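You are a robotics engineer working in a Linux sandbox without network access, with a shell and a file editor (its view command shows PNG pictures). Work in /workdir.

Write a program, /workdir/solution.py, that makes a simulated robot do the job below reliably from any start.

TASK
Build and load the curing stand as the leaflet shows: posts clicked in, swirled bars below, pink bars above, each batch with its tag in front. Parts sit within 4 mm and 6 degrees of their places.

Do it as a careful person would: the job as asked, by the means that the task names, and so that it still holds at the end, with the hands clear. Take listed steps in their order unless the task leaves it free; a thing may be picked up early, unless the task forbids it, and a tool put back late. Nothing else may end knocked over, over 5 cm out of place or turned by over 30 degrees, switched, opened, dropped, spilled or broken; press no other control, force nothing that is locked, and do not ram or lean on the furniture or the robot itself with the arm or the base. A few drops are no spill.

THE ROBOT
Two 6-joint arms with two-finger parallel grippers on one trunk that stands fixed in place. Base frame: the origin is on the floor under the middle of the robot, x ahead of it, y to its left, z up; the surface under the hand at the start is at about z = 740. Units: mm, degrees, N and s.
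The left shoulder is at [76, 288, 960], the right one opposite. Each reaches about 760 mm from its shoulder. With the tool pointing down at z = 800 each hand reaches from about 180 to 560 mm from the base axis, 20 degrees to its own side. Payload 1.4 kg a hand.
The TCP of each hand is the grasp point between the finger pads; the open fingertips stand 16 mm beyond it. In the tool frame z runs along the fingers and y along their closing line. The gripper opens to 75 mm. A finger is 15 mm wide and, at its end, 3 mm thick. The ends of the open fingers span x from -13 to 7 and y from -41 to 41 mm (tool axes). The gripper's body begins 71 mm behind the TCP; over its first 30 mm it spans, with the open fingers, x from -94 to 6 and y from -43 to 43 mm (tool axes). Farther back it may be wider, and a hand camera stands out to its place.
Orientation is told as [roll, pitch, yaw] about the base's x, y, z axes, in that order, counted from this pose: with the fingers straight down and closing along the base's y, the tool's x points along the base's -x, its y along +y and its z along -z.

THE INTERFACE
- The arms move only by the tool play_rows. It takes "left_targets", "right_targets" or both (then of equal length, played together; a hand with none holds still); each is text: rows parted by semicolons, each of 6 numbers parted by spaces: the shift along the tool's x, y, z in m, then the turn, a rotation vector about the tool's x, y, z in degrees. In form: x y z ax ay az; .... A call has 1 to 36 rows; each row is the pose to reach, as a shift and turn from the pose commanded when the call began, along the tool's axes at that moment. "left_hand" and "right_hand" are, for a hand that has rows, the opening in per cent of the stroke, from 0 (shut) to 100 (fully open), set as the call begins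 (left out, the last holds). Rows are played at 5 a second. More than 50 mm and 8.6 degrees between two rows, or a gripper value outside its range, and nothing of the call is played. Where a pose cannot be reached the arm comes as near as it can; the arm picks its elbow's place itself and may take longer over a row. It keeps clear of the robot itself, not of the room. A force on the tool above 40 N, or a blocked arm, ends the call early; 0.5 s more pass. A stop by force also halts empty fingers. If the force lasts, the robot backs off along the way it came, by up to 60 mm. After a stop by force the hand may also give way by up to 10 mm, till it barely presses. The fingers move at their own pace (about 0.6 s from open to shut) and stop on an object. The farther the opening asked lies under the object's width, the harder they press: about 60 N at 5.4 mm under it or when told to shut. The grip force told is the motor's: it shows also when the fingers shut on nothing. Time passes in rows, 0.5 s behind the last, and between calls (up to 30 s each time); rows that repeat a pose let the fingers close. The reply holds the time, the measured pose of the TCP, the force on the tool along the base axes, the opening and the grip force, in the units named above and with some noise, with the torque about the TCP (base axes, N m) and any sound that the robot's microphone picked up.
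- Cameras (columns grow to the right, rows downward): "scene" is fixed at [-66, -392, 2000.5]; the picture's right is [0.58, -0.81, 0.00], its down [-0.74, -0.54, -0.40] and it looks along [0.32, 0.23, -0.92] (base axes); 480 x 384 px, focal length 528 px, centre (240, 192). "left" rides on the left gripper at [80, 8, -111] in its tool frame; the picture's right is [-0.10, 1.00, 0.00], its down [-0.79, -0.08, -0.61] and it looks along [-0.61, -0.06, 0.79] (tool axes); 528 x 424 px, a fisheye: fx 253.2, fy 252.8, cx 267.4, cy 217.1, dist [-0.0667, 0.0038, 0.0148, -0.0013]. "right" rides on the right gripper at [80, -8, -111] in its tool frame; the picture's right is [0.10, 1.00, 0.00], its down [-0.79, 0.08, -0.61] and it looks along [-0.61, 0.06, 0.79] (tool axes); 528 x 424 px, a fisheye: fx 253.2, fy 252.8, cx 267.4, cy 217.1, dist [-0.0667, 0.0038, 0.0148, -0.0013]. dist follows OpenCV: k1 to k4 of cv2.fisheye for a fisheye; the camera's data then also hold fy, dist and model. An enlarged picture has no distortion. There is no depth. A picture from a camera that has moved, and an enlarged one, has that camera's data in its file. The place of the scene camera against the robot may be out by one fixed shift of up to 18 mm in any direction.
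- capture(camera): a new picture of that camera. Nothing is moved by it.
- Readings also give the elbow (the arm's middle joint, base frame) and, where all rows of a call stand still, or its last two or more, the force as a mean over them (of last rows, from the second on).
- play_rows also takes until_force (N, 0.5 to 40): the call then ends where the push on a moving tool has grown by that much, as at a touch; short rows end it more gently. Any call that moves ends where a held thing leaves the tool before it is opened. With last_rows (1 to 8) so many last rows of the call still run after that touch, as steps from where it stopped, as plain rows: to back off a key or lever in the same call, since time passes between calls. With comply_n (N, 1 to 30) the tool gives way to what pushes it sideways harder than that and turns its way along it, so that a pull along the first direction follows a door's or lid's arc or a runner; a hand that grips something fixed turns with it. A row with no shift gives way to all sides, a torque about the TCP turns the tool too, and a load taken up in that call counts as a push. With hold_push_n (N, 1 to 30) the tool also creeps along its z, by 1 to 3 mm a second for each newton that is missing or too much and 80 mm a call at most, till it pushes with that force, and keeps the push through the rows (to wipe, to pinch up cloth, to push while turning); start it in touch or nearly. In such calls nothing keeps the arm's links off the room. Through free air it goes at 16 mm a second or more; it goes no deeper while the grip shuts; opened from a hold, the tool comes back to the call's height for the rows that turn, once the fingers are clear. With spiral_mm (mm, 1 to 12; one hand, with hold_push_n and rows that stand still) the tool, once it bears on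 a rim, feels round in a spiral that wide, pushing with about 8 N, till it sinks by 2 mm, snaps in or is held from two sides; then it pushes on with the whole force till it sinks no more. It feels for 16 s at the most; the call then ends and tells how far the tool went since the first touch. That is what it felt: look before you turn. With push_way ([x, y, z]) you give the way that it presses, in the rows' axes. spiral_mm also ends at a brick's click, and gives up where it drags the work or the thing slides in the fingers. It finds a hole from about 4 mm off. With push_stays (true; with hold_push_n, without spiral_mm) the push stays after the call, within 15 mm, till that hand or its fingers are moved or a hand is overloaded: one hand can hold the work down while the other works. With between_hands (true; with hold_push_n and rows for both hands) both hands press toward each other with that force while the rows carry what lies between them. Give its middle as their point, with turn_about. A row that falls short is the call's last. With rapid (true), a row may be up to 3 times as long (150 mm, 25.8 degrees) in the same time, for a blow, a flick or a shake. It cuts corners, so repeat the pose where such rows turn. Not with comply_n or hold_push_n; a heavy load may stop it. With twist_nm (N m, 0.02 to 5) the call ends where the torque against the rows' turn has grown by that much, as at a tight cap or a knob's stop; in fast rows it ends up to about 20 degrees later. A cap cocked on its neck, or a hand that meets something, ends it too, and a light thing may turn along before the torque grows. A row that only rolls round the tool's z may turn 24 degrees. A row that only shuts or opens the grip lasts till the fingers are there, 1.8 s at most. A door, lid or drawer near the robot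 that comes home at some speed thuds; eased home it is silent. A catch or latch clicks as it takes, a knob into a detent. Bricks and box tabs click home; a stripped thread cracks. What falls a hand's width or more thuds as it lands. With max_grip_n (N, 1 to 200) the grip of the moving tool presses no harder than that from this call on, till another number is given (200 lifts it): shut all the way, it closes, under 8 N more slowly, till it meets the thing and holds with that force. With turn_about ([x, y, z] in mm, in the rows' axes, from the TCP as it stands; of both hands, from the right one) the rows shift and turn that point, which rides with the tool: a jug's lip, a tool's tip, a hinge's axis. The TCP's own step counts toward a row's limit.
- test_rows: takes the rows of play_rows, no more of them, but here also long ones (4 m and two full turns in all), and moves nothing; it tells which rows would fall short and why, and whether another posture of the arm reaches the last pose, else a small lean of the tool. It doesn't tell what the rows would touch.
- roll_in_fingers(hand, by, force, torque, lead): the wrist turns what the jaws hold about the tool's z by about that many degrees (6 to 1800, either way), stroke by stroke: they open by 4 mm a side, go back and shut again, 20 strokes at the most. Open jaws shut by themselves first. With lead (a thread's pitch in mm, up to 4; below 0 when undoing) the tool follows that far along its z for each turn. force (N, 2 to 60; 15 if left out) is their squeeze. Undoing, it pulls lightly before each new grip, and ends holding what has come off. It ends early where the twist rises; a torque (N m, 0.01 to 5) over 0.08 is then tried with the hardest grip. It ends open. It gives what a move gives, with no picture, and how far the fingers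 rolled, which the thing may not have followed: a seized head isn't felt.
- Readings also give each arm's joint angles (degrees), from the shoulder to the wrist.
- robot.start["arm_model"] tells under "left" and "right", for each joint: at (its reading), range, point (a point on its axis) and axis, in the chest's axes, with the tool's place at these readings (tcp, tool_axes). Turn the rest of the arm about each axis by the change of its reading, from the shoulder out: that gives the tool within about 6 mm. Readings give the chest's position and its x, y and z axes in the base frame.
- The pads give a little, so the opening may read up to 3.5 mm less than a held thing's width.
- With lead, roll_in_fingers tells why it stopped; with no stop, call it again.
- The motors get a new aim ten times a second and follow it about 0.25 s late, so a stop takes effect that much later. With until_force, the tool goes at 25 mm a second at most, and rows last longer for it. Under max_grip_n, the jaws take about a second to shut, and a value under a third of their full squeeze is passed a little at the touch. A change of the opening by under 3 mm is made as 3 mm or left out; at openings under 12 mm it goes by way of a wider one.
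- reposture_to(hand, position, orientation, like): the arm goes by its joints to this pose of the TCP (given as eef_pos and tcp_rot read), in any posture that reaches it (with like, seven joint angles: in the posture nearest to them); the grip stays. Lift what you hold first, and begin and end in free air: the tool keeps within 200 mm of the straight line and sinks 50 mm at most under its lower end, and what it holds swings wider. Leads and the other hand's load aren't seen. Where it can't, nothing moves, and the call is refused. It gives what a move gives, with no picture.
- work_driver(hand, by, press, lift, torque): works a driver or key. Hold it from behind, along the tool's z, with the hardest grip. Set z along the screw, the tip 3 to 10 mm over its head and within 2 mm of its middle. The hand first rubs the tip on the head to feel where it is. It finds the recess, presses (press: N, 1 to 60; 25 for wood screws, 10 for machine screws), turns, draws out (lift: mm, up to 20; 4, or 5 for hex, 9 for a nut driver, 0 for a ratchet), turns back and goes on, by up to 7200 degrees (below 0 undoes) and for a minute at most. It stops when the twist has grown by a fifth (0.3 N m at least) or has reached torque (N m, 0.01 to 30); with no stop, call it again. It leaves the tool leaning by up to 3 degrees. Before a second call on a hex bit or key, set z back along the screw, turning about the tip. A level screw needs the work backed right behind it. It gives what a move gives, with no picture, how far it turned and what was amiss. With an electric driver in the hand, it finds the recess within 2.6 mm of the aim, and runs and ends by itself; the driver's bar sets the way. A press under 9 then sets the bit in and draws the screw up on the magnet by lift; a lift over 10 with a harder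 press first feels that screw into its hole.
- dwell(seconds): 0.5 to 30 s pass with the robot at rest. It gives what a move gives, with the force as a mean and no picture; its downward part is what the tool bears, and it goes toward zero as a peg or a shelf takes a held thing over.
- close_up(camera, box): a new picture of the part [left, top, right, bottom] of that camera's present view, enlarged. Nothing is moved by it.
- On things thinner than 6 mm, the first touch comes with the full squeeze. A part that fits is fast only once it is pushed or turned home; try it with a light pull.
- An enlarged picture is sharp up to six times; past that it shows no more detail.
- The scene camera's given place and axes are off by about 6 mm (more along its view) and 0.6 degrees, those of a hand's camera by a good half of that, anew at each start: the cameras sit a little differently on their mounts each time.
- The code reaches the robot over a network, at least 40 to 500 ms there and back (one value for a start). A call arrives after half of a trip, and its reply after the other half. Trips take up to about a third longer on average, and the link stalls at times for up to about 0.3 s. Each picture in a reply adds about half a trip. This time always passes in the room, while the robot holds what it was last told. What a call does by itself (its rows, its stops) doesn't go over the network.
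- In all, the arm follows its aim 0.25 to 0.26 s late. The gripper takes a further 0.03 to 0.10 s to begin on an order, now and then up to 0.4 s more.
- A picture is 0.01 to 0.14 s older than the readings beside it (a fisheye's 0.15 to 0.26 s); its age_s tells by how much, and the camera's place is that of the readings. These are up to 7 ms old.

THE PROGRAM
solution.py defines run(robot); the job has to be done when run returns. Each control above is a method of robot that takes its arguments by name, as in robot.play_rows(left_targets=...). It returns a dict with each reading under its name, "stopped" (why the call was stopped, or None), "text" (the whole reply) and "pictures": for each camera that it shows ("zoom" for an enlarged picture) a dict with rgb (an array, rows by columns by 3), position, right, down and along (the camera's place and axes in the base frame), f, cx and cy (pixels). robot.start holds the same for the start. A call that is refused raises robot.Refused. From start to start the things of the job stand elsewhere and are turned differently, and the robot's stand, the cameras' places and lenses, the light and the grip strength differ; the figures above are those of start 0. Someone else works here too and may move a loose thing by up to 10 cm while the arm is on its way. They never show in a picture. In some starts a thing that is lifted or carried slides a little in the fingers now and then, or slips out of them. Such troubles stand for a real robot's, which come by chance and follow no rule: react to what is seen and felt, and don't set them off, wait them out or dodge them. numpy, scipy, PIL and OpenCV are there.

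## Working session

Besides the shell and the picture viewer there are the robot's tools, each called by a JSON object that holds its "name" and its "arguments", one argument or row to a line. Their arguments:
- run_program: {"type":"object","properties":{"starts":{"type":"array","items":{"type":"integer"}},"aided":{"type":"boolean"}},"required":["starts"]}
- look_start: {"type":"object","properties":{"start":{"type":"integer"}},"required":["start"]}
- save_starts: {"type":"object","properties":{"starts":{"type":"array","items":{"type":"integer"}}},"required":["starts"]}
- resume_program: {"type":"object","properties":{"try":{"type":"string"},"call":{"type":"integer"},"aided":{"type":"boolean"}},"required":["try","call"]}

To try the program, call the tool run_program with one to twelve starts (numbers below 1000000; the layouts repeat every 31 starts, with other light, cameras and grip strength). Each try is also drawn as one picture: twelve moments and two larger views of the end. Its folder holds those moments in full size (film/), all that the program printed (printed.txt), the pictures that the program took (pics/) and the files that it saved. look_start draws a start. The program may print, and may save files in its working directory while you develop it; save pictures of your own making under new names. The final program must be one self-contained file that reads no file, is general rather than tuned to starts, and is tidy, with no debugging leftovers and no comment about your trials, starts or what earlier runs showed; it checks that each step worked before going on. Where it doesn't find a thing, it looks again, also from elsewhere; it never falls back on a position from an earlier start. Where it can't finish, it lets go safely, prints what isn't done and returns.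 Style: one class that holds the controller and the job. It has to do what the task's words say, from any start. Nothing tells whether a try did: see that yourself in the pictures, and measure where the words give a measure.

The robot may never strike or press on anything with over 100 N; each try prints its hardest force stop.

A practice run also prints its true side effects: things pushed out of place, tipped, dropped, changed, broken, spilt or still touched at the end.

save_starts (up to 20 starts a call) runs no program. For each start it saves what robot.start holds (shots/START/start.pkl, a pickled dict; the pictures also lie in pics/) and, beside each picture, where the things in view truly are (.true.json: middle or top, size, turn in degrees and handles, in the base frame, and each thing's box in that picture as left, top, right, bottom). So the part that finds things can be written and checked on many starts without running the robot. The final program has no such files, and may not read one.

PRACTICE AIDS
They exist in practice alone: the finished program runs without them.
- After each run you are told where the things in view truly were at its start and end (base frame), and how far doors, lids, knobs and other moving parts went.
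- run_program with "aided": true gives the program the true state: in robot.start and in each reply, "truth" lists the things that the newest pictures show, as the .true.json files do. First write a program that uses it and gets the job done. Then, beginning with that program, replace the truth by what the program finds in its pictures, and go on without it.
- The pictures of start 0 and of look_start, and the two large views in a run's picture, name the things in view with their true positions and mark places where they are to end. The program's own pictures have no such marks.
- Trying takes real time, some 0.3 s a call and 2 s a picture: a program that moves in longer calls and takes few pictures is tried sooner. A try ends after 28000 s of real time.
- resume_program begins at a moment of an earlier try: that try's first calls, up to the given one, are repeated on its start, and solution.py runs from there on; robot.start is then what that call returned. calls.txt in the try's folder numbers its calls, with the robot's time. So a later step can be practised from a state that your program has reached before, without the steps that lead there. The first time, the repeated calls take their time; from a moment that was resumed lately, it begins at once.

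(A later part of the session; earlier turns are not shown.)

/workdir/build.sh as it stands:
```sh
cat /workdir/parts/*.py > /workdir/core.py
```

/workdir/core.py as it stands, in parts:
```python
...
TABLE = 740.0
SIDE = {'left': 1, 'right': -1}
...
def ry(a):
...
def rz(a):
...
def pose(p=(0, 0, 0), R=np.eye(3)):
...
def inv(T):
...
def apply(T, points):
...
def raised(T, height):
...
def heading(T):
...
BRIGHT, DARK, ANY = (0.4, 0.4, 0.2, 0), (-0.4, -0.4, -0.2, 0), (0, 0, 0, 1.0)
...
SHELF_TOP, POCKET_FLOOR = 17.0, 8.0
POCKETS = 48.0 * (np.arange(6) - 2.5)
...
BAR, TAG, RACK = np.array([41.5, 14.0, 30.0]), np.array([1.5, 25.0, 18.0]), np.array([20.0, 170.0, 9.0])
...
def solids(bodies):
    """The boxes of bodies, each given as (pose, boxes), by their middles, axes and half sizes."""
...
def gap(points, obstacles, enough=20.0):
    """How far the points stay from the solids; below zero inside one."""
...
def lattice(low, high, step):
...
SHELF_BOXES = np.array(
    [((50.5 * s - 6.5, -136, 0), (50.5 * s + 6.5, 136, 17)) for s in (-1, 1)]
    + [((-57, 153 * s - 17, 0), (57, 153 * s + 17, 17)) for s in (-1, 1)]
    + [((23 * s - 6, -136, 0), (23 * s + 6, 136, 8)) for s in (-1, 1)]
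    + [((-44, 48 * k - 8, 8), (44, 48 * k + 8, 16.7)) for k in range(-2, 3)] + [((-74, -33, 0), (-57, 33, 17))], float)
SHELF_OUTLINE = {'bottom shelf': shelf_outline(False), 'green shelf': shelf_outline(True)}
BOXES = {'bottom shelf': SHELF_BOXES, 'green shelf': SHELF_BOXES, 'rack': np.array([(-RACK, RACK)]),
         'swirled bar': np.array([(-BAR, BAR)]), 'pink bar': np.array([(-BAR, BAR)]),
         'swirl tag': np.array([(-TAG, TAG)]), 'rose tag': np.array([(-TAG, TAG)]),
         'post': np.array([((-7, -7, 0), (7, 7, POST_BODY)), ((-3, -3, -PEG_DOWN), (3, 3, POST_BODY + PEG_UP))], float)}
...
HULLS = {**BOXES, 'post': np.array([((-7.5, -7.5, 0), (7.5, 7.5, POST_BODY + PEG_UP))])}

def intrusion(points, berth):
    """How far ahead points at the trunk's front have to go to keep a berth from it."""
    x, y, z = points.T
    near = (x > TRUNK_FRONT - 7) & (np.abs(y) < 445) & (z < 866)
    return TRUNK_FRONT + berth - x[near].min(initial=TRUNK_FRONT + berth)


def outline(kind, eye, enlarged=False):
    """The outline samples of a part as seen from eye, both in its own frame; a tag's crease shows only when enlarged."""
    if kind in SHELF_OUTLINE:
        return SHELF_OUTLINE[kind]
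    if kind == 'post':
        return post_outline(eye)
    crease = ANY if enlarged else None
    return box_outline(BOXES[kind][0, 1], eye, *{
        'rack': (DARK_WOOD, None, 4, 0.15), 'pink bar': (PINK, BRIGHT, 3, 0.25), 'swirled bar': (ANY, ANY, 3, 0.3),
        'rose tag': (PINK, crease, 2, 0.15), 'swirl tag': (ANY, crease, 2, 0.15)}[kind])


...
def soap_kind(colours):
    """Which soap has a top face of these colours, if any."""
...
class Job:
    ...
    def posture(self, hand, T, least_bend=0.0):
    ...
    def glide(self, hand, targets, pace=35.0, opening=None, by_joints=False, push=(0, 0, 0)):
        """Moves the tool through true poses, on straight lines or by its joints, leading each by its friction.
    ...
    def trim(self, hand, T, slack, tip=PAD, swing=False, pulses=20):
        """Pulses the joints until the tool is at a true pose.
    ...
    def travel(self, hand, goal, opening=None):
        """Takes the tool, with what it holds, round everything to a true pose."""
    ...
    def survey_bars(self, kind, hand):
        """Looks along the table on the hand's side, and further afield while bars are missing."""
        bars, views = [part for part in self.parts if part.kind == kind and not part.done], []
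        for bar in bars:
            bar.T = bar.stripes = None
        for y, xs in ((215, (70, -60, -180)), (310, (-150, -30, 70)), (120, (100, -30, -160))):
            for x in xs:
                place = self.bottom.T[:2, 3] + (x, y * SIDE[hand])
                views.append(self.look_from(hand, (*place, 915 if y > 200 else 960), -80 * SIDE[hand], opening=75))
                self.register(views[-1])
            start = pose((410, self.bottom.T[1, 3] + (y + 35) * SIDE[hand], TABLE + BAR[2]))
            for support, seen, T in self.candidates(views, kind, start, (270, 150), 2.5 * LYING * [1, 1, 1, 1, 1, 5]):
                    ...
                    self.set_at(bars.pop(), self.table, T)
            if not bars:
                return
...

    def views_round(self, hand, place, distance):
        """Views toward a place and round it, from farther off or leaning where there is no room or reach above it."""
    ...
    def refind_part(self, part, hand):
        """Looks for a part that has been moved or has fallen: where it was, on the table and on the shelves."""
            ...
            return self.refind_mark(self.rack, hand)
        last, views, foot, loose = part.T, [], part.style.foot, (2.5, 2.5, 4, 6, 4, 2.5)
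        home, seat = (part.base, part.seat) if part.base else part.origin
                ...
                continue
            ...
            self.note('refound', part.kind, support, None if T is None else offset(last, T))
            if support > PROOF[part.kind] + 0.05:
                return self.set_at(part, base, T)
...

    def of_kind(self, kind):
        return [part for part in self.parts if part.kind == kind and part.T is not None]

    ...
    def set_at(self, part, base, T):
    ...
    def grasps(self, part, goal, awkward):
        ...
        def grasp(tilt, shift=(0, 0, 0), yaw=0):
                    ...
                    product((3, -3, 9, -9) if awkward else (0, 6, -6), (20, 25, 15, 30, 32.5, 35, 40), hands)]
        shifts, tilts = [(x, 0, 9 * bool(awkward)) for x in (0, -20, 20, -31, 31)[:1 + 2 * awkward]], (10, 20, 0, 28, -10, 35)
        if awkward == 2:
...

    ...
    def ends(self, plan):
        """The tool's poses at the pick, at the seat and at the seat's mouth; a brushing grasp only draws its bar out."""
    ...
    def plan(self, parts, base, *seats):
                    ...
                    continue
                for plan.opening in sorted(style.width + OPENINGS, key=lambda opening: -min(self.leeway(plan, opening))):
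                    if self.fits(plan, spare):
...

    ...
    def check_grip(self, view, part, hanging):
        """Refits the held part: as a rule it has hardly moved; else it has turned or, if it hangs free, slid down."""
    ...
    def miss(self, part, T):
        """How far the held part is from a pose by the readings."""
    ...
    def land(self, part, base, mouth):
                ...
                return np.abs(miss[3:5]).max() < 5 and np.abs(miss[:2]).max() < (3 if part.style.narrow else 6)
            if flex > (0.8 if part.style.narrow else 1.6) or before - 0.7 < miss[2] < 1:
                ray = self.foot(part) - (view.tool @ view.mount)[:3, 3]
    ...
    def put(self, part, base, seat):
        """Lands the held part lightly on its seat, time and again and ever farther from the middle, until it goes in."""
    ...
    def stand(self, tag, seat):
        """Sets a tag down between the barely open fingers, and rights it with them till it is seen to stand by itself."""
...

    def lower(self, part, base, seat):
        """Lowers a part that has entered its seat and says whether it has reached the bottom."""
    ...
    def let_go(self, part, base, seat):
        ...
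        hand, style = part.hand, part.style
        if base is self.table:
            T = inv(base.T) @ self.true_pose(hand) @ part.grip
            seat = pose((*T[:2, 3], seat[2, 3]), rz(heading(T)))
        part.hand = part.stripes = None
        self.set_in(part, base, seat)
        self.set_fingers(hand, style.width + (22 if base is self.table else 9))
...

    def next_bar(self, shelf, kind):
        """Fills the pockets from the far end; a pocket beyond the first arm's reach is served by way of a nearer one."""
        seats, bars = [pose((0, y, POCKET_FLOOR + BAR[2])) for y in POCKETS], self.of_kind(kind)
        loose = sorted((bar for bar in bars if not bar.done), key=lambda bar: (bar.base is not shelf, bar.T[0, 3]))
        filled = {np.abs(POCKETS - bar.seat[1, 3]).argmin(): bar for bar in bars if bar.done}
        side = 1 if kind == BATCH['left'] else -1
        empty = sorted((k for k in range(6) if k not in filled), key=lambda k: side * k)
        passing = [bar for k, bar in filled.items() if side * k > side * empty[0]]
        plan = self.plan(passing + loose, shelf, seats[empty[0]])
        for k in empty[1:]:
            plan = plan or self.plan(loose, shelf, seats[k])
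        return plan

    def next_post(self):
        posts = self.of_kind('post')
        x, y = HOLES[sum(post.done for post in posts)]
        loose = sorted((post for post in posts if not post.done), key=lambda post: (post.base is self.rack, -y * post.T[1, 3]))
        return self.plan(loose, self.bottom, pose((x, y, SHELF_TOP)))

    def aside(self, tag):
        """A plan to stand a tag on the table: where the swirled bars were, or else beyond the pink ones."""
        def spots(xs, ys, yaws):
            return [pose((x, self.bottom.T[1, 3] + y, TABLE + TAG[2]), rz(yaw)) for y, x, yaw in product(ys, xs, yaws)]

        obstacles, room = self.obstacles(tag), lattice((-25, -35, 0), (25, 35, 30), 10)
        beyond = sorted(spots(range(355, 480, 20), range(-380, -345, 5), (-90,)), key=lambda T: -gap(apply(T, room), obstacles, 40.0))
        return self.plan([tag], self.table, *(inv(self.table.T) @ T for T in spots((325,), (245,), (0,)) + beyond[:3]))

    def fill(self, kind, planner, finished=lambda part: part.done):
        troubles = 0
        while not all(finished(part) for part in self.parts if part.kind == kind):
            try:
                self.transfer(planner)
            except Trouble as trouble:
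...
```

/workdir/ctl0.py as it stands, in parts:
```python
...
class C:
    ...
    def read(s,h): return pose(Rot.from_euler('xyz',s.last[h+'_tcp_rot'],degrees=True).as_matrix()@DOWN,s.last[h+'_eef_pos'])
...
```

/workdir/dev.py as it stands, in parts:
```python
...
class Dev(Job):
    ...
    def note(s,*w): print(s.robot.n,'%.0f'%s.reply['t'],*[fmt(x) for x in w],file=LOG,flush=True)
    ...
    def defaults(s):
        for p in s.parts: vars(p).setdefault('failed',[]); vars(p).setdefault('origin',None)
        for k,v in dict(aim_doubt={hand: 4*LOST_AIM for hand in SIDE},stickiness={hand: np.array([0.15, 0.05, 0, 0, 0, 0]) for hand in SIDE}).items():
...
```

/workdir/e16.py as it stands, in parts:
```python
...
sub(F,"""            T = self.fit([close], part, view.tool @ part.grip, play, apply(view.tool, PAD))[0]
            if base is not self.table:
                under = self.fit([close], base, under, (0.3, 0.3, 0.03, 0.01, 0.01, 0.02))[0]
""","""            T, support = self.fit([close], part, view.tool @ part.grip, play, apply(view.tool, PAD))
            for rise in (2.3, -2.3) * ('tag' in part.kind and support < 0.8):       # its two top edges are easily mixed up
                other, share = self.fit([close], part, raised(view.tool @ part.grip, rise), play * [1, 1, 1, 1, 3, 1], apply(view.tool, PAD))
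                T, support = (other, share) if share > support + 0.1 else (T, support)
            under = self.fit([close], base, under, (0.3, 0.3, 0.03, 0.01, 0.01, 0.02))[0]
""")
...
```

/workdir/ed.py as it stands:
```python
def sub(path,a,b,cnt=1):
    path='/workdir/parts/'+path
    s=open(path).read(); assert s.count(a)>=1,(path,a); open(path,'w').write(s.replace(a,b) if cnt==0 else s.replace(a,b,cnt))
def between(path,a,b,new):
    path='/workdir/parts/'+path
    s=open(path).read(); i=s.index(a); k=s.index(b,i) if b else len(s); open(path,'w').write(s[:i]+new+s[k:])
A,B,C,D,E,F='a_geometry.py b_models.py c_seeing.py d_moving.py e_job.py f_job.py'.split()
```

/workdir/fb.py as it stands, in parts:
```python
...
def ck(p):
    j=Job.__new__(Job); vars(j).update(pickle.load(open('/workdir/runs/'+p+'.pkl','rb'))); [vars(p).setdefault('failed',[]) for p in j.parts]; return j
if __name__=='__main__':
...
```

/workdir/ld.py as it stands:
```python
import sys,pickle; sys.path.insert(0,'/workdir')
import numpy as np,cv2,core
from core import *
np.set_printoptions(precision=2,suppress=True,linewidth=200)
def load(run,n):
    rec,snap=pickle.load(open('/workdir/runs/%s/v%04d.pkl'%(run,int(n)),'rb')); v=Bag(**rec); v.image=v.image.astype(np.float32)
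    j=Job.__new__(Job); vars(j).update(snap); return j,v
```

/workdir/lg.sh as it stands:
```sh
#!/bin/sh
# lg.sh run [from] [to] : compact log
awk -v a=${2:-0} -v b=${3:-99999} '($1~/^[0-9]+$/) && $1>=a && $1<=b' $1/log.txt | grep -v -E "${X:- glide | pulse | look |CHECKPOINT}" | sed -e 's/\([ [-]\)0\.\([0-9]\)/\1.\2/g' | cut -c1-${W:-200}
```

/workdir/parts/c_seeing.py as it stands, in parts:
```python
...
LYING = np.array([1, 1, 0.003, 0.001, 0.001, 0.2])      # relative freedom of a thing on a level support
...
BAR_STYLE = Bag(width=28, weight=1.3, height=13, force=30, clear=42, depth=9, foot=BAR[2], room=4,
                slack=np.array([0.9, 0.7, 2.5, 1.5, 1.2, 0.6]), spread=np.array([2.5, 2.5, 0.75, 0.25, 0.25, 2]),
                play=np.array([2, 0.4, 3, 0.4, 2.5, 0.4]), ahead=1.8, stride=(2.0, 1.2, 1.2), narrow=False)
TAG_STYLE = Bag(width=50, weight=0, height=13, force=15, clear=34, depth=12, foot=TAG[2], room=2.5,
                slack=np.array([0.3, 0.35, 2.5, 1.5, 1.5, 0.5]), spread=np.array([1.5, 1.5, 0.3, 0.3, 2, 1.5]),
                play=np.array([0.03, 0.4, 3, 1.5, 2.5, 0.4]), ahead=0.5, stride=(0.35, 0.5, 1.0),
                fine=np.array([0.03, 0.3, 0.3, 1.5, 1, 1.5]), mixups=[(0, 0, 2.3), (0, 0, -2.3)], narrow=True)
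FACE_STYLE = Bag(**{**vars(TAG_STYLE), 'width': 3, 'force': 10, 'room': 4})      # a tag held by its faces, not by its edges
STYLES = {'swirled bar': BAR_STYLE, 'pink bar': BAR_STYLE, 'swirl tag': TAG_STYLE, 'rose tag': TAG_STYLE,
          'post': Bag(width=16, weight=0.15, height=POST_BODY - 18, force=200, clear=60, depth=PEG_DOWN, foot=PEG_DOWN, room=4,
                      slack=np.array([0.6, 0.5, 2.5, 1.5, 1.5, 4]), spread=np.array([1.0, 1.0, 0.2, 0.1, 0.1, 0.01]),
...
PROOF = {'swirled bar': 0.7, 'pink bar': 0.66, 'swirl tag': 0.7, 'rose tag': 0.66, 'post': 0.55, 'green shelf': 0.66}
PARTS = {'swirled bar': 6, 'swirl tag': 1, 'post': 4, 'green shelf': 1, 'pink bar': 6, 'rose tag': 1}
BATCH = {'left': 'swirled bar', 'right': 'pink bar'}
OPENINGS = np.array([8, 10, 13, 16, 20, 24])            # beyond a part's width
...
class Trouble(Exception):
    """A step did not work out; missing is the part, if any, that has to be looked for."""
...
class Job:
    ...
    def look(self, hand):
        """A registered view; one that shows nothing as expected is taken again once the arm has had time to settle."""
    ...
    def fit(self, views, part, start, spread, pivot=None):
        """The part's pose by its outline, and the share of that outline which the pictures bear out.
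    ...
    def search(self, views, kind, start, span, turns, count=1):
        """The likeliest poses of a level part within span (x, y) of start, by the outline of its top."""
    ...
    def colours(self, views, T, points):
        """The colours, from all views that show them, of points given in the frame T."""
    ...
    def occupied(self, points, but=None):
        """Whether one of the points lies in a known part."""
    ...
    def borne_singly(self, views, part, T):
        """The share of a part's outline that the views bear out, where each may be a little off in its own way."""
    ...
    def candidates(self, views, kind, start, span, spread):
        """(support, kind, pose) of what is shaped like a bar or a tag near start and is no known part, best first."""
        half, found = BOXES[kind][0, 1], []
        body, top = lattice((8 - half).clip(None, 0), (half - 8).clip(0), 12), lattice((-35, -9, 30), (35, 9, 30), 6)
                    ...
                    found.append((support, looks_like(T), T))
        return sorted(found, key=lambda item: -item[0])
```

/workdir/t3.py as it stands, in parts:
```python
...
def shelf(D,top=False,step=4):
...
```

```bash
cd /workdir && n=$(grep "plan rose tag" runs/051_start158/log.txt | tail -1 | cut -d' ' -f1); X=" glide | pulse | look |CHECKPOINT| grip | close " sh lg.sh runs/051_start158 $n $((n+130)) | cut -c1-170
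```

```text
695 1273 result pink bar [.20 .50 -.58 -.39 -.68 -.28] .93
695 1273 plan rose tag 20 right turn 0 0 tilt 20.00 lean 0 at [.00 .00 13.0] open 74 spare 8 [12.0 18.0] J3 90.25
700 1288 follow rose tag 20 [-6.0 -2.74 -.05 -2.07 .05 -.35] .98
703 1292 trim right 5.5x* 1.2y 1.2y .8z [-.49 1.06 -2.38 .47 .97 .36] st [-.00 .01 -.18 .15 -.06 .11]
705 1296 trim right 1.2y .6y [-.53 .62 1.04 .26 .69 .36] st [-.00 .01 -.18 .20 -.02 .11]
705 1296 at grasp [-.46 .59 1.11 .26 .70 .36]
706 1300 closed 49.50 13.70
711 1313 miss [7.5 -3.3 -4.5 -.62 -1.15 -.54]
722 1328 trim right 24.9x* 5.0x 7.2x 3.4y 1.3x 2.6y 1.7x 2.5x 2.5x 3.5x 2.2x .9x [-.02 -.27 -.08 -.11 .43 .06] st [.03 -.04 -.14 .04 -.00 .02]
724 1328 miss [.60 -4.2 -.15 -1.53 -.21 -2.58]
730 1337 trim right 12.1y* 4.3y 3.4y 3.2y 1.4y 4.1y .5x [-.22 -.44 -.45 .50 -.01 .19] st [.04 -.09 -.19 -.04 .19 .01]
732 1337 miss [.03 -.19 .66 -.08 .03 .53]
735 1339 in [.49 1.33 1.36 -.06 -.19 -.93] seen [.26 .96 2.67 -.08 -.29 -1.04] [-5.0 -2.60 3.7]
738 1342 miss [-1.62 -.02 .46 1.09 -1.46 2.33]
744 1351 trim right 5.4x 6.4x* 3.6x 1.3y 1.3x 1.6x .8z [.38 .37 -1.85 -.83 1.25 -.12] st [.04 -.07 -.29 -.13 .09 -.03]
746 1351 miss [-.07 .38 1.29 1.20 -1.16 .59]
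749 1354 in [1.03 .27 -2.40 -1.32 2.96 -.78] seen [.80 .24 -1.51 -1.31 2.91 -.87] [-3.8 -3.9 3.5]
752 1356 miss [.40 .22 .68 1.10 -.07 .56]
758 1365 trim right 1.3x 3.5y 1.5y 1.2x 1.0x 1.4y .9r [-.12 .59 -.99 -1.28 -.05 .16] st [.04 -.07 -.29 -.10 .05 -.03]
760 1365 miss [-.14 .43 .32 1.36 .19 .02]
763 1368 in [.39 -.00 -3.6 -1.22 2.67 .58] seen [.02 .41 -2.80 -1.21 2.71 .59] [-2.10 -.80 2.70]
766 1370 miss [1.82 .06 1.06 1.72 1.88 1.45]
773 1380 trim right 6.1x* 5.1x 4.8x 4.5x 5.5x 4.0x 3.1x .8p [-1.27 .40 -1.43 -.81 -1.24 -.10] st [-.03 -.04 -.19 .43 .05 .01]
775 1380 miss [.60 .65 .64 1.13 1.17 .56]
794 1406 trim right 2.0x 2.9y 2.9y 2.6x 3.3x 2.7x 3.1x 2.0x 2.7x 2.9y 1.9y 1.6y 1.6y 1.3y 1.6y 1.8y 1.4x 1.4x 1.4x 1.0p [-1.39 .21 -1.16 -1.10 -1.48 -.16] st [-.03 -.04 -
796 1406 miss [.82 .27 1.24 1.17 1.44 .18]
816 1433 trim right 2.7x 1.8x* 8.5x* 6.6x 8.0x* 6.9x 6.6x 4.7x 4.7x 5.0x 7.0x 5.3x 6.4x 3.9x 3.0x 4.1x 3.4x 2.7x 2.3x 2.1y [-1.45 -.41 -2.38 -.46 -.80 -.00] st [.04 .22 .
818 1433 miss [1.58 .13 1.95 .48 .95 -.03]
```

```bash
cd /workdir && cat > e24.py <<'EOF'
from ed import *
# models
sub(B,"""BOXES = {'bottom shelf': SHELF_BOXES, 'green shelf': SHELF_BOXES, 'rack': np.array([(-RACK, RACK)]),
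         'swirled bar': np.array([(-BAR, BAR)]), 'pink bar': np.array([(-BAR, BAR)]),
""","""SOAPS = ('swirled bar', 'pink bar')
# A fallen bar is a kind of its own, with z upward and y between the faces by which it can be taken.
POSTURES = {'': BAR, 'flat ': BAR[[0, 2, 1]], 'tall ': BAR[[2, 1, 0]]}
BOXES = {'bottom shelf': SHELF_BOXES, 'green shelf': SHELF_BOXES, 'rack': np.array([(-RACK, RACK)]),
         **{posture + soap: np.array([(-half, half)]) for soap in SOAPS for posture, half in POSTURES.items()},
""")
sub(B,"""def intrusion(""",'''def plain(kind):
    """A kind without its posture."""
    return ' '.join(kind.split()[-2:])


def intrusion(''')
sub(B,"'swirl tag': (ANY, crease, 2, 0.15)}[kind])","'swirl tag': (ANY, crease, 2, 0.15)}[plain(kind)])")
# styles
sub(C,"""STYLES = {'swirled bar': BAR_STYLE, 'pink bar': BAR_STYLE, 'swirl tag': TAG_STYLE, 'rose tag': TAG_STYLE,
""","""FLAT_STYLE = Bag(**{**vars(BAR_STYLE), 'width': 60, 'height': 8, 'clear': 45, 'foot': BAR[1]})
TALL_STYLE = Bag(**{**vars(BAR_STYLE), 'height': 24, 'clear': 45, 'foot': BAR[0]})
STYLES = {**{posture + soap: style for soap in SOAPS for posture, style in zip(POSTURES, (BAR_STYLE, FLAT_STYLE, TALL_STYLE))},
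          'swirl tag': TAG_STYLE, 'rose tag': TAG_STYLE,
""")
sub(C,"""BATCH = {'left': 'swirled bar', 'right': 'pink bar'}""","BATCH = dict(zip(SIDE, SOAPS))")
between(C,"        half, found = BOXES[kind][0, 1], []","        return sorted(found","""        half, posture, found = BOXES[kind][0, 1], kind[:-len(plain(kind))], []
        core, face = (half - 8).clip(0), (half - (6, 5, 0)).clip(0)
        body, top = lattice(-core, core, 12), lattice(face * [-1, -1, 1], face, 6)

        def looks_like(T):
            \"\"\"Each view has a vote, since glare may bleach a bar's top in one of them.\"\"\"
            votes = [soap_kind(self.colours([view], T, top)) for view in views] if 'bar' in kind else [kind]
            return max(filter(None, votes), key=votes.count, default=None)

        for T in self.search(views, kind, start, span, np.arange(-90, 90, 6), 100):
            if not self.occupied(apply(T, body)) and looks_like(T):
                part = Bag(kind=posture + looks_like(T), stripes=None, hand=None)
                T, support = self.fit(views, part, T, spread)
                if support > 0.55 and (support := self.borne_singly(views, part, T)) > PROOF.get(looks_like(T), 1) + 0.05:
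                    found.append((support, posture + looks_like(T), T))
""")
# survey_bars
sub(E,"if part.kind == kind and not part.done], []","if plain(part.kind) == kind and not part.done], []")
between(E,"            start = pose((410, self.bottom.T[1, 3] + (y + 35)","            if not bars:","""            for wanted in [kind] + ['flat ' + kind] * (len(views) > 3):
                start, core = pose((410, self.bottom.T[1, 3] + (y + 35) * SIDE[hand], TABLE + STYLES[wanted].foot)), BOXES[wanted][0, 1] - 3
                for support, seen, T in self.candidates(views, wanted, start, (270, 150), 2.5 * LYING * [1, 1, 1, 1, 1, 5]) if bars else ():
                    if bars and seen == wanted and not self.occupied(apply(T, lattice(-core, core, 12))):
                        self.note('bar', wanted, support, T[:2, 3], heading(T))
                        self.rename(bars[-1], wanted)
                        self.set_at(bars.pop(), self.table, T)
""")
between(E,"        last, views, foot, loose = part.T","    def of_kind(","""        last, views, name, loose = part.T, [], plain(part.kind), (2.5, 2.5, 4, 6, 4, 2.5)
        home, seat = (part.base, part.seat) if part.base else part.origin
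        part.T = part.stripes = None
        kinds = [posture + name for posture in POSTURES] if name in SOAPS else [name] * (name != 'post')
        grounds = [(kind, self.table, TABLE, (2.5, 2.5, 0.01, 0.01, 1, 2.5)) for kind in kinds]
        if name in SOAPS:
            grounds += [(kind, shelf, shelf.T[2, 3] + z, loose) for shelf in (self.bottom, self.green) for kind, z in zip(kinds, (12, SHELF_TOP))]
        for view in self.views_round(hand, np.r_[last[:2, 3], TABLE + part.style.foot], 160):
            views.append(view)
            if len(views) < 3:
                continue
            found = [(*self.fit(views, part, raised(home.T @ seat, z), loose), home, part.kind) for z in (0, 6)]
            for wanted, base, z, spread in grounds:
                start = pose((*last[:2, 3], z + STYLES[wanted].foot), rz(heading(last)))
                found += [(T, support - 0.08 * (base is not self.table), base, kind)
                          for support, kind, T in self.candidates(views, wanted, start, (150, 150), spread)
                          if kind == wanted and (base is self.table or (np.abs(apply(inv(base.T), T[:3, 3])[:2]) < (57, 170)).all())]
            T, support, base, kind = max(found, key=lambda item: item[1])
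            self.note('refound', kind, support, T[:3, 3], heading(T), [(f[3], round(f[1], 2)) for f in found[2:]])
            if support > PROOF[name] + 0.05:
                self.rename(part, kind)
                return self.set_at(part, base, T)
        if name not in SOAPS:
            raise Trouble('the %s was not found again' % name)
        self.survey_bars(name, 'left' if name == BATCH['left'] else 'right')

    @staticmethod
    def rename(part, kind):
        if kind != part.kind:
            part.kind, part.style, part.failed = kind, STYLES[kind], []

""")
sub(F,"PROOF[part.kind]","PROOF[plain(part.kind)]",0)
# follow
sub(F,"""        if support > PROOF[plain(part.kind)]:
            self.set_at(part, part.base, T)
        return support > PROOF[plain(part.kind)]
""","""        if support <= PROOF[plain(part.kind)]:
            return False
        if part.base is self.rack:      # its seat there is known, so the fit serves this view alone
            part.T = T
        else:
            self.set_at(part, part.base, T)
        return True
""")
sub(F,"before - 0.7 < miss[2] < 1:","before - 0.7 < miss[2] < 4:")
# grasps
sub(F,"""        shifts, tilts = [(x, 0, 9 * bool(awkward)) for x""","""        if part.style is not BAR_STYLE and awkward < 2:      # a fallen bar is held near the end that is to come up
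            end = goal[2, 0] * (BOXES[part.kind][0, 1, 0] - 20)
            return [(hand, flip, 0, grasp(tilt, (end, 0, 0)), lean) for lean, tilt, hand, flip in
                    product((7, -7, 12, -12) if awkward else (0,), (45, 50, 40) if end < 0 else (-30, -35, -25), hands, (0, 180))]
        shifts, tilts = [(x, 0, 9 * (awkward > 0 and part.style is not FLAT_STYLE)) for x""")
sub(F,"sorted(style.width + OPENINGS, key","sorted(np.minimum(style.width + OPENINGS, 75), key")
sub(F,"""    def lower(self, part""",'''    def set_down(self, bar, seat):
        """Sets a fallen bar on the table, turned over its end."""
        hand = bar.hand
        self.travel(hand, raised(self.table.T @ seat, 20) @ inv(bar.grip))
        self.check_grip(self.look(hand), bar, True)
        self.trim(hand, raised(self.table.T @ seat, 10) @ inv(bar.grip), np.array([5, 5, 3, 1.5, 1.5, 3]), pulses=6)
        self.glide(hand, [raised(self.table.T @ seat, -4) @ inv(bar.grip)], 6)
        self.note('set down', self.miss(bar, self.table.T @ seat), self.reply[hand + '_wrist_force'])

    def lower(self, part''')
sub(F,"""            seat = pose((*T[:2, 3], seat[2, 3]), rz(heading(T)))
""","""            seat = pose((*T[:2, 3], seat[2, 3]), rz(heading(T @ pose(R=rz(90))) - (0 if style is FLAT_STYLE else 90)))
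            self.rename(part, ('tall ' if style is FLAT_STYLE else '') + plain(part.kind))
""")
sub(F,"""        if base is self.table:
            self.stand(part, seat)
        else:
            self.put(part, base, seat)
""","""        if base is not self.table:
            self.put(part, base, seat)
        elif 'tag' in part.kind:
            self.stand(part, seat)
        else:
            self.set_down(part, seat)
""")
between(F,"    def next_bar(","    def next_post(",'''    def next_bar(self, shelf, kind):
        """Fills the pockets from the far end; a pocket beyond the first arm's reach is served by way of a nearer one.

        A fallen bar is cleared off a shelf at once; on the table it waits till there is most room."""
        seats, bars = [pose((0, y, POCKET_FLOOR + BAR[2])) for y in POCKETS], self.of_kind(kind)
        fallen = sorted(self.of_kind('tall ' + kind) + self.of_kind('flat ' + kind), key=lambda bar: bar.base is self.table)
        if fallen and fallen[0].base is not self.table:
            return self.righting(fallen[0])
        loose = sorted((bar for bar in bars if not bar.done), key=lambda bar: (bar.base is not shelf, bar.T[0, 3]))
        filled = {np.abs(POCKETS - bar.seat[1, 3]).argmin(): bar for bar in bars if bar.done}
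        side = 1 if kind == BATCH['left'] else -1
        empty = sorted((k for k in range(6) if k not in filled), key=lambda k: side * k)
        passing = [bar for k, bar in filled.items() if side * k > side * empty[0]]
        plan = self.plan(passing + loose, shelf, seats[empty[0]])
        for k in empty[1:]:
            plan = plan or self.plan(loose, shelf, seats[k])
        for bar in fallen:
            plan = plan or self.righting(bar)
        return plan

    def righting(self, bar):
        """A plan to turn a fallen bar over its end onto a free spot: a flat one comes to stand tall, a tall one as it should."""
        others = solids([(part.T, HULLS[part.kind]) for part in self.parts if part.T is not None and part is not bar] + self.keep_out[1:])
        spots = lattice((250, -330, TABLE), (450, 330, TABLE), 50) + (0, self.bottom.T[1, 3], 0)
        spots = sorted(spots, key=lambda p: 0.03 * np.linalg.norm(p - bar.T[:3, 3]) - gap(p[None], others, 120.0))
        chosen = [spots[0]]
        for p in spots[:20]:
            if len(chosen) < 3 and np.linalg.norm(chosen - p, axis=1).min() > 90:
                chosen.append(p)
        return self.plan([bar], self.table, *(inv(self.table.T) @ pose(p + (0, 0, BOXES[bar.kind][0, 1, 0]), rz(yaw) @ ry(pitch))
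                                              for p, pitch, yaw in product(chosen, (90, -90), range(-120, 121, 30))))

''')
sub(F,"for part in self.parts if part.kind == kind):\n            try","for part in self.parts if plain(part.kind) == kind):\n            try")
EOF
python3 e24.py && sh build.sh && python3 - <<'EOF'
import re
s=open('/workdir/dev.py').read()
s=s.replace("vars(p).setdefault('origin',None)","vars(p).setdefault('origin',None); p.style=STYLES.get(p.kind)")
open('/workdir/dev.py','w').write(s)
s=open('/workdir/ld.py').read()
s=s.replace("vars(j).update(snap); return j,v","vars(j).update(snap)\n    for p in j.parts: p.style=STYLES.get(p.kind)\n    return j,v")
open('/workdir/ld.py','w').write(s)
s=open('/workdir/fb.py').read()
s=s.replace("[vars(p).setdefault('failed',[]) for p in j.parts]","[(vars(p).setdefault('failed',[]),setattr(p,'style',STYLES.get(p.kind))) for p in j.parts]")
open('/workdir/fb.py','w').write(s)
EOF
cat > tflat.py <<'EOF'
"""replays refind_part on saved views, then plans the righting"""
from fb import *
import glob
for a in sys.argv[1:]:
    run,n=a.split(':'); n=int(n); j=ck('%s/ck%04d_trouble'%(run,n)); part=j.task.part
    vs=[k for k in sorted(int(f[-8:-4]) for f in glob.glob('runs/%s/v0*.pkl'%run)) if k>n][:5]
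    views=[load(run,k)[1] for k in vs]; j2=load(run,vs[2])[0]; j2.parts[part.number].T=part.T; j=j2; part=j.parts[part.number]
    j.note=lambda *w: print('  ',*[np.round(x,2) if isinstance(x,(float,np.ndarray)) else x for x in w])
    j.views_round=lambda *a: iter(views); j.survey_bars=lambda *a: print('   survey'); t=time.time()
    print(run,vs); j.refind_part(part,j.task.hand); print('   %.0fs'%(time.time()-t))
    for _ in range(2):
        if part.T is None or part.style is BAR_STYLE: break
        t=time.time(); pl=j.righting(part)
        if pl is None: print('   NO PLAN %.0fs'%(time.time()-t)); break
        T=j.table.T@pl.seat; print('   to',T[:3,3],'q',j.posture(pl.hand,j.ends(pl)[0]),j.posture(pl.hand,j.ends(pl)[1]),pl.brushing,'%.0fs'%(time.time()-t))
        if pl.brushing: break
        flat=part.style is FLAT_STYLE
        j.set_at(part,j.table,pose(T[:3,3],rz(heading(T@pose(R=rz(90)))-(0 if flat else 90)))); j.rename(part,('tall ' if flat else '')+plain(part.kind))
EOF
python3 tflat.py 051_start139:726 049_start133:615 044_start45:41 042_start16:536 049_start133:186 2>&1 | cut -c1-260
```

```text
051_start139 [730, 732, 734, 736, 738]
   refound flat pink bar 0.97 [ 197.61 -376.58  754.  ] -80.25 [('flat pink bar', np.float64(0.97)), ('flat pink bar', np.float64(0.97)), ('flat pink bar', np.float64(0.97)), ('flat pink bar', np.float64(0.97)), ('flat pink bar', np.float64(0.97))]
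   15s
   plan flat pink bar 13 right turn 0 0 tilt 0.0 lean -17 at [20.  0.  8.] open 73 spare 0.5 (np.float64(3.7356367737600777), np.float64(1.1422727153308188)) J3 136.62
   to [ 250.   -187.08  781.5 ] q [-29.49  20.59 139.51  30.65 -12.01 -47.91] [-29.49  20.59 139.51  30.65 -12.01 -47.91] True 57s
049_start133 [618, 620, 622, 624, 626]
   refound flat pink bar 0.78 [ 481.95 -258.65  875.78] 6.46 [('flat pink bar', np.float64(0.78)), ('flat pink bar', np.float64(0.78))]
   11s
   plan flat pink bar 13 right turn 0 0 tilt 45.0 lean 0 at [-21.5   0.    8. ] open 75 spare 8 (np.float64(5.6899572622268195), np.float64(6.040790595345246)) J3 125.9
   to [ 300.   -309.83  781.5 ] q [  8.16   5.75 132.09  -5.49  -5.14   4.93] [-41.95  24.99 144.81  20.82  42.96 -71.33] False 0s
   plan tall pink bar 13 right turn 0 0 tilt -30.0 lean 0 at [10.  0. 24.] open 52 spare 8 (np.float64(11.999999999999709), np.float64(19.465622834576067)) J3 96.47
   to [ 300.   -309.83  770.  ] q [-11.76  42.94  98.92  66.18   8.29 -13.82] [  37.62   23.05  147.74   20.38  -60.14 -101.73] False 0s
044_start45 [44, 46, 48, 50, 52]
   refound swirled bar 0.77 [338.43 285.95 770.  ] 71.36 [('swirled bar', np.float64(0.77))]
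   26s
042_start16 [539, 541, 543, 545, 547]
Traceback (most recent call last):
  File "/workdir/tflat.py", line 10, in <module>
    print(run,vs); j.refind_part(part,j.task.hand); print('   %.0fs'%(time.time()-t))
                   ~~~~~~~~~~~~~^^^^^^^^^^^^^^^^^^
  File "/workdir/core.py", line 1277, in refind_part
    home, seat = (part.base, part.seat) if part.base else part.origin
                                                          ^^^^^^^^^^^
AttributeError: 'types.SimpleNamespace' object has no attribute 'origin'
```

```bash
cd /workdir && ls && wc -l parts/*.py core.py dev.py whole.py && cat build.sh && cat mkres.sh && cat whole.py | tail -30
```

```text
__pycache__
an1.py
an2.py
an3.py
arr.py
build.sh
calls.py
chk.py
core.py
core_run031.py
core_run033.py
core_run039.py
core_run042.py
crop.py
ctl0.py
desc.py
dev.py
dry.py
dry.sh
dry2.py
dry3.py
dry4.py
dry5.py
dryck.py
ds.py
e14.py
e15.py
e16.py
e17.py
e18.py
e19.py
e20.py
e21.py
e22.py
e23.py
e24.py
ed.py
exp1.py
exp2.py
exp3.py
exp4.py
fb.py
fo.py
fo2.py
front.py
ft.py
gc.py
gs.py
kin.py
ld.py
leans.py
lg.sh
lib0.py
ln.py
log.txt
log6.pkl
mkres.sh
mkx.py
mont.py
off.py
parts
parts_bak1
parts_bak10
parts_bak2
parts_bak3
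parts_bak4
parts_bak5
parts_bak6
parts_bak7
parts_bak8
parts_bak9
pics
pk.py
posts_only.py
probe.py
pulses.pkl
rows.py
runs
seen.py
shots
sl.py
solution.py
st.py
start0
stress.py
sups.py
sv.pkl
t1.py
t10.py
t11.py
t12.py
t13.py
t136.py
t139.py
t14.py
t2.py
t20.py
t21.py
t22.py
t23.py
t3.py
t4.py
t48.py
t48b.py
t5.py
t6.py
t7.py
t79.py
t79b.py
t8.py
t9.py
tflat.py
tfoot.py
tfz.py
tg.py
tg2.py
tg3.py
tp2.py
tp3.py
tpost.py
tsight.py
tsv.py
tsv2.py
ttag.py
tyaw.py
v
v1.py
v10.py
v11.py
v2.py
v3.py
v4.py
v5.py
v6.py
v7.py
v8.py
v9.py
vis0.py
w1.py
w2.py
w3.py
whole.py
z1.py
zc.py
   133 parts/a_geometry.py
   343 parts/b_models.py
   454 parts/c_seeing.py
   252 parts/d_moving.py
   160 parts/e_job.py
   562 parts/f_job.py
  1904 core.py
    74 dev.py
     4 whole.py
  3886 total
cat /workdir/parts/*.py > /workdir/core.py
#!/bin/sh
# mkres.sh CKPATH 'python statement using j' : writes a resume wrapper as solution.py
cat > solution.py <<EOF
import sys; sys.path.insert(0,'/workdir')
from dev import *
def run(robot):
    j=Dev.restore(robot,'/workdir/runs/$1.pkl')
    def go():
        $2
    guarded(j,go)
EOF
import sys; sys.path.insert(0,'/workdir')
from dev import *
def run(robot):
    j=Dev(robot); guarded(j,j.work)
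```

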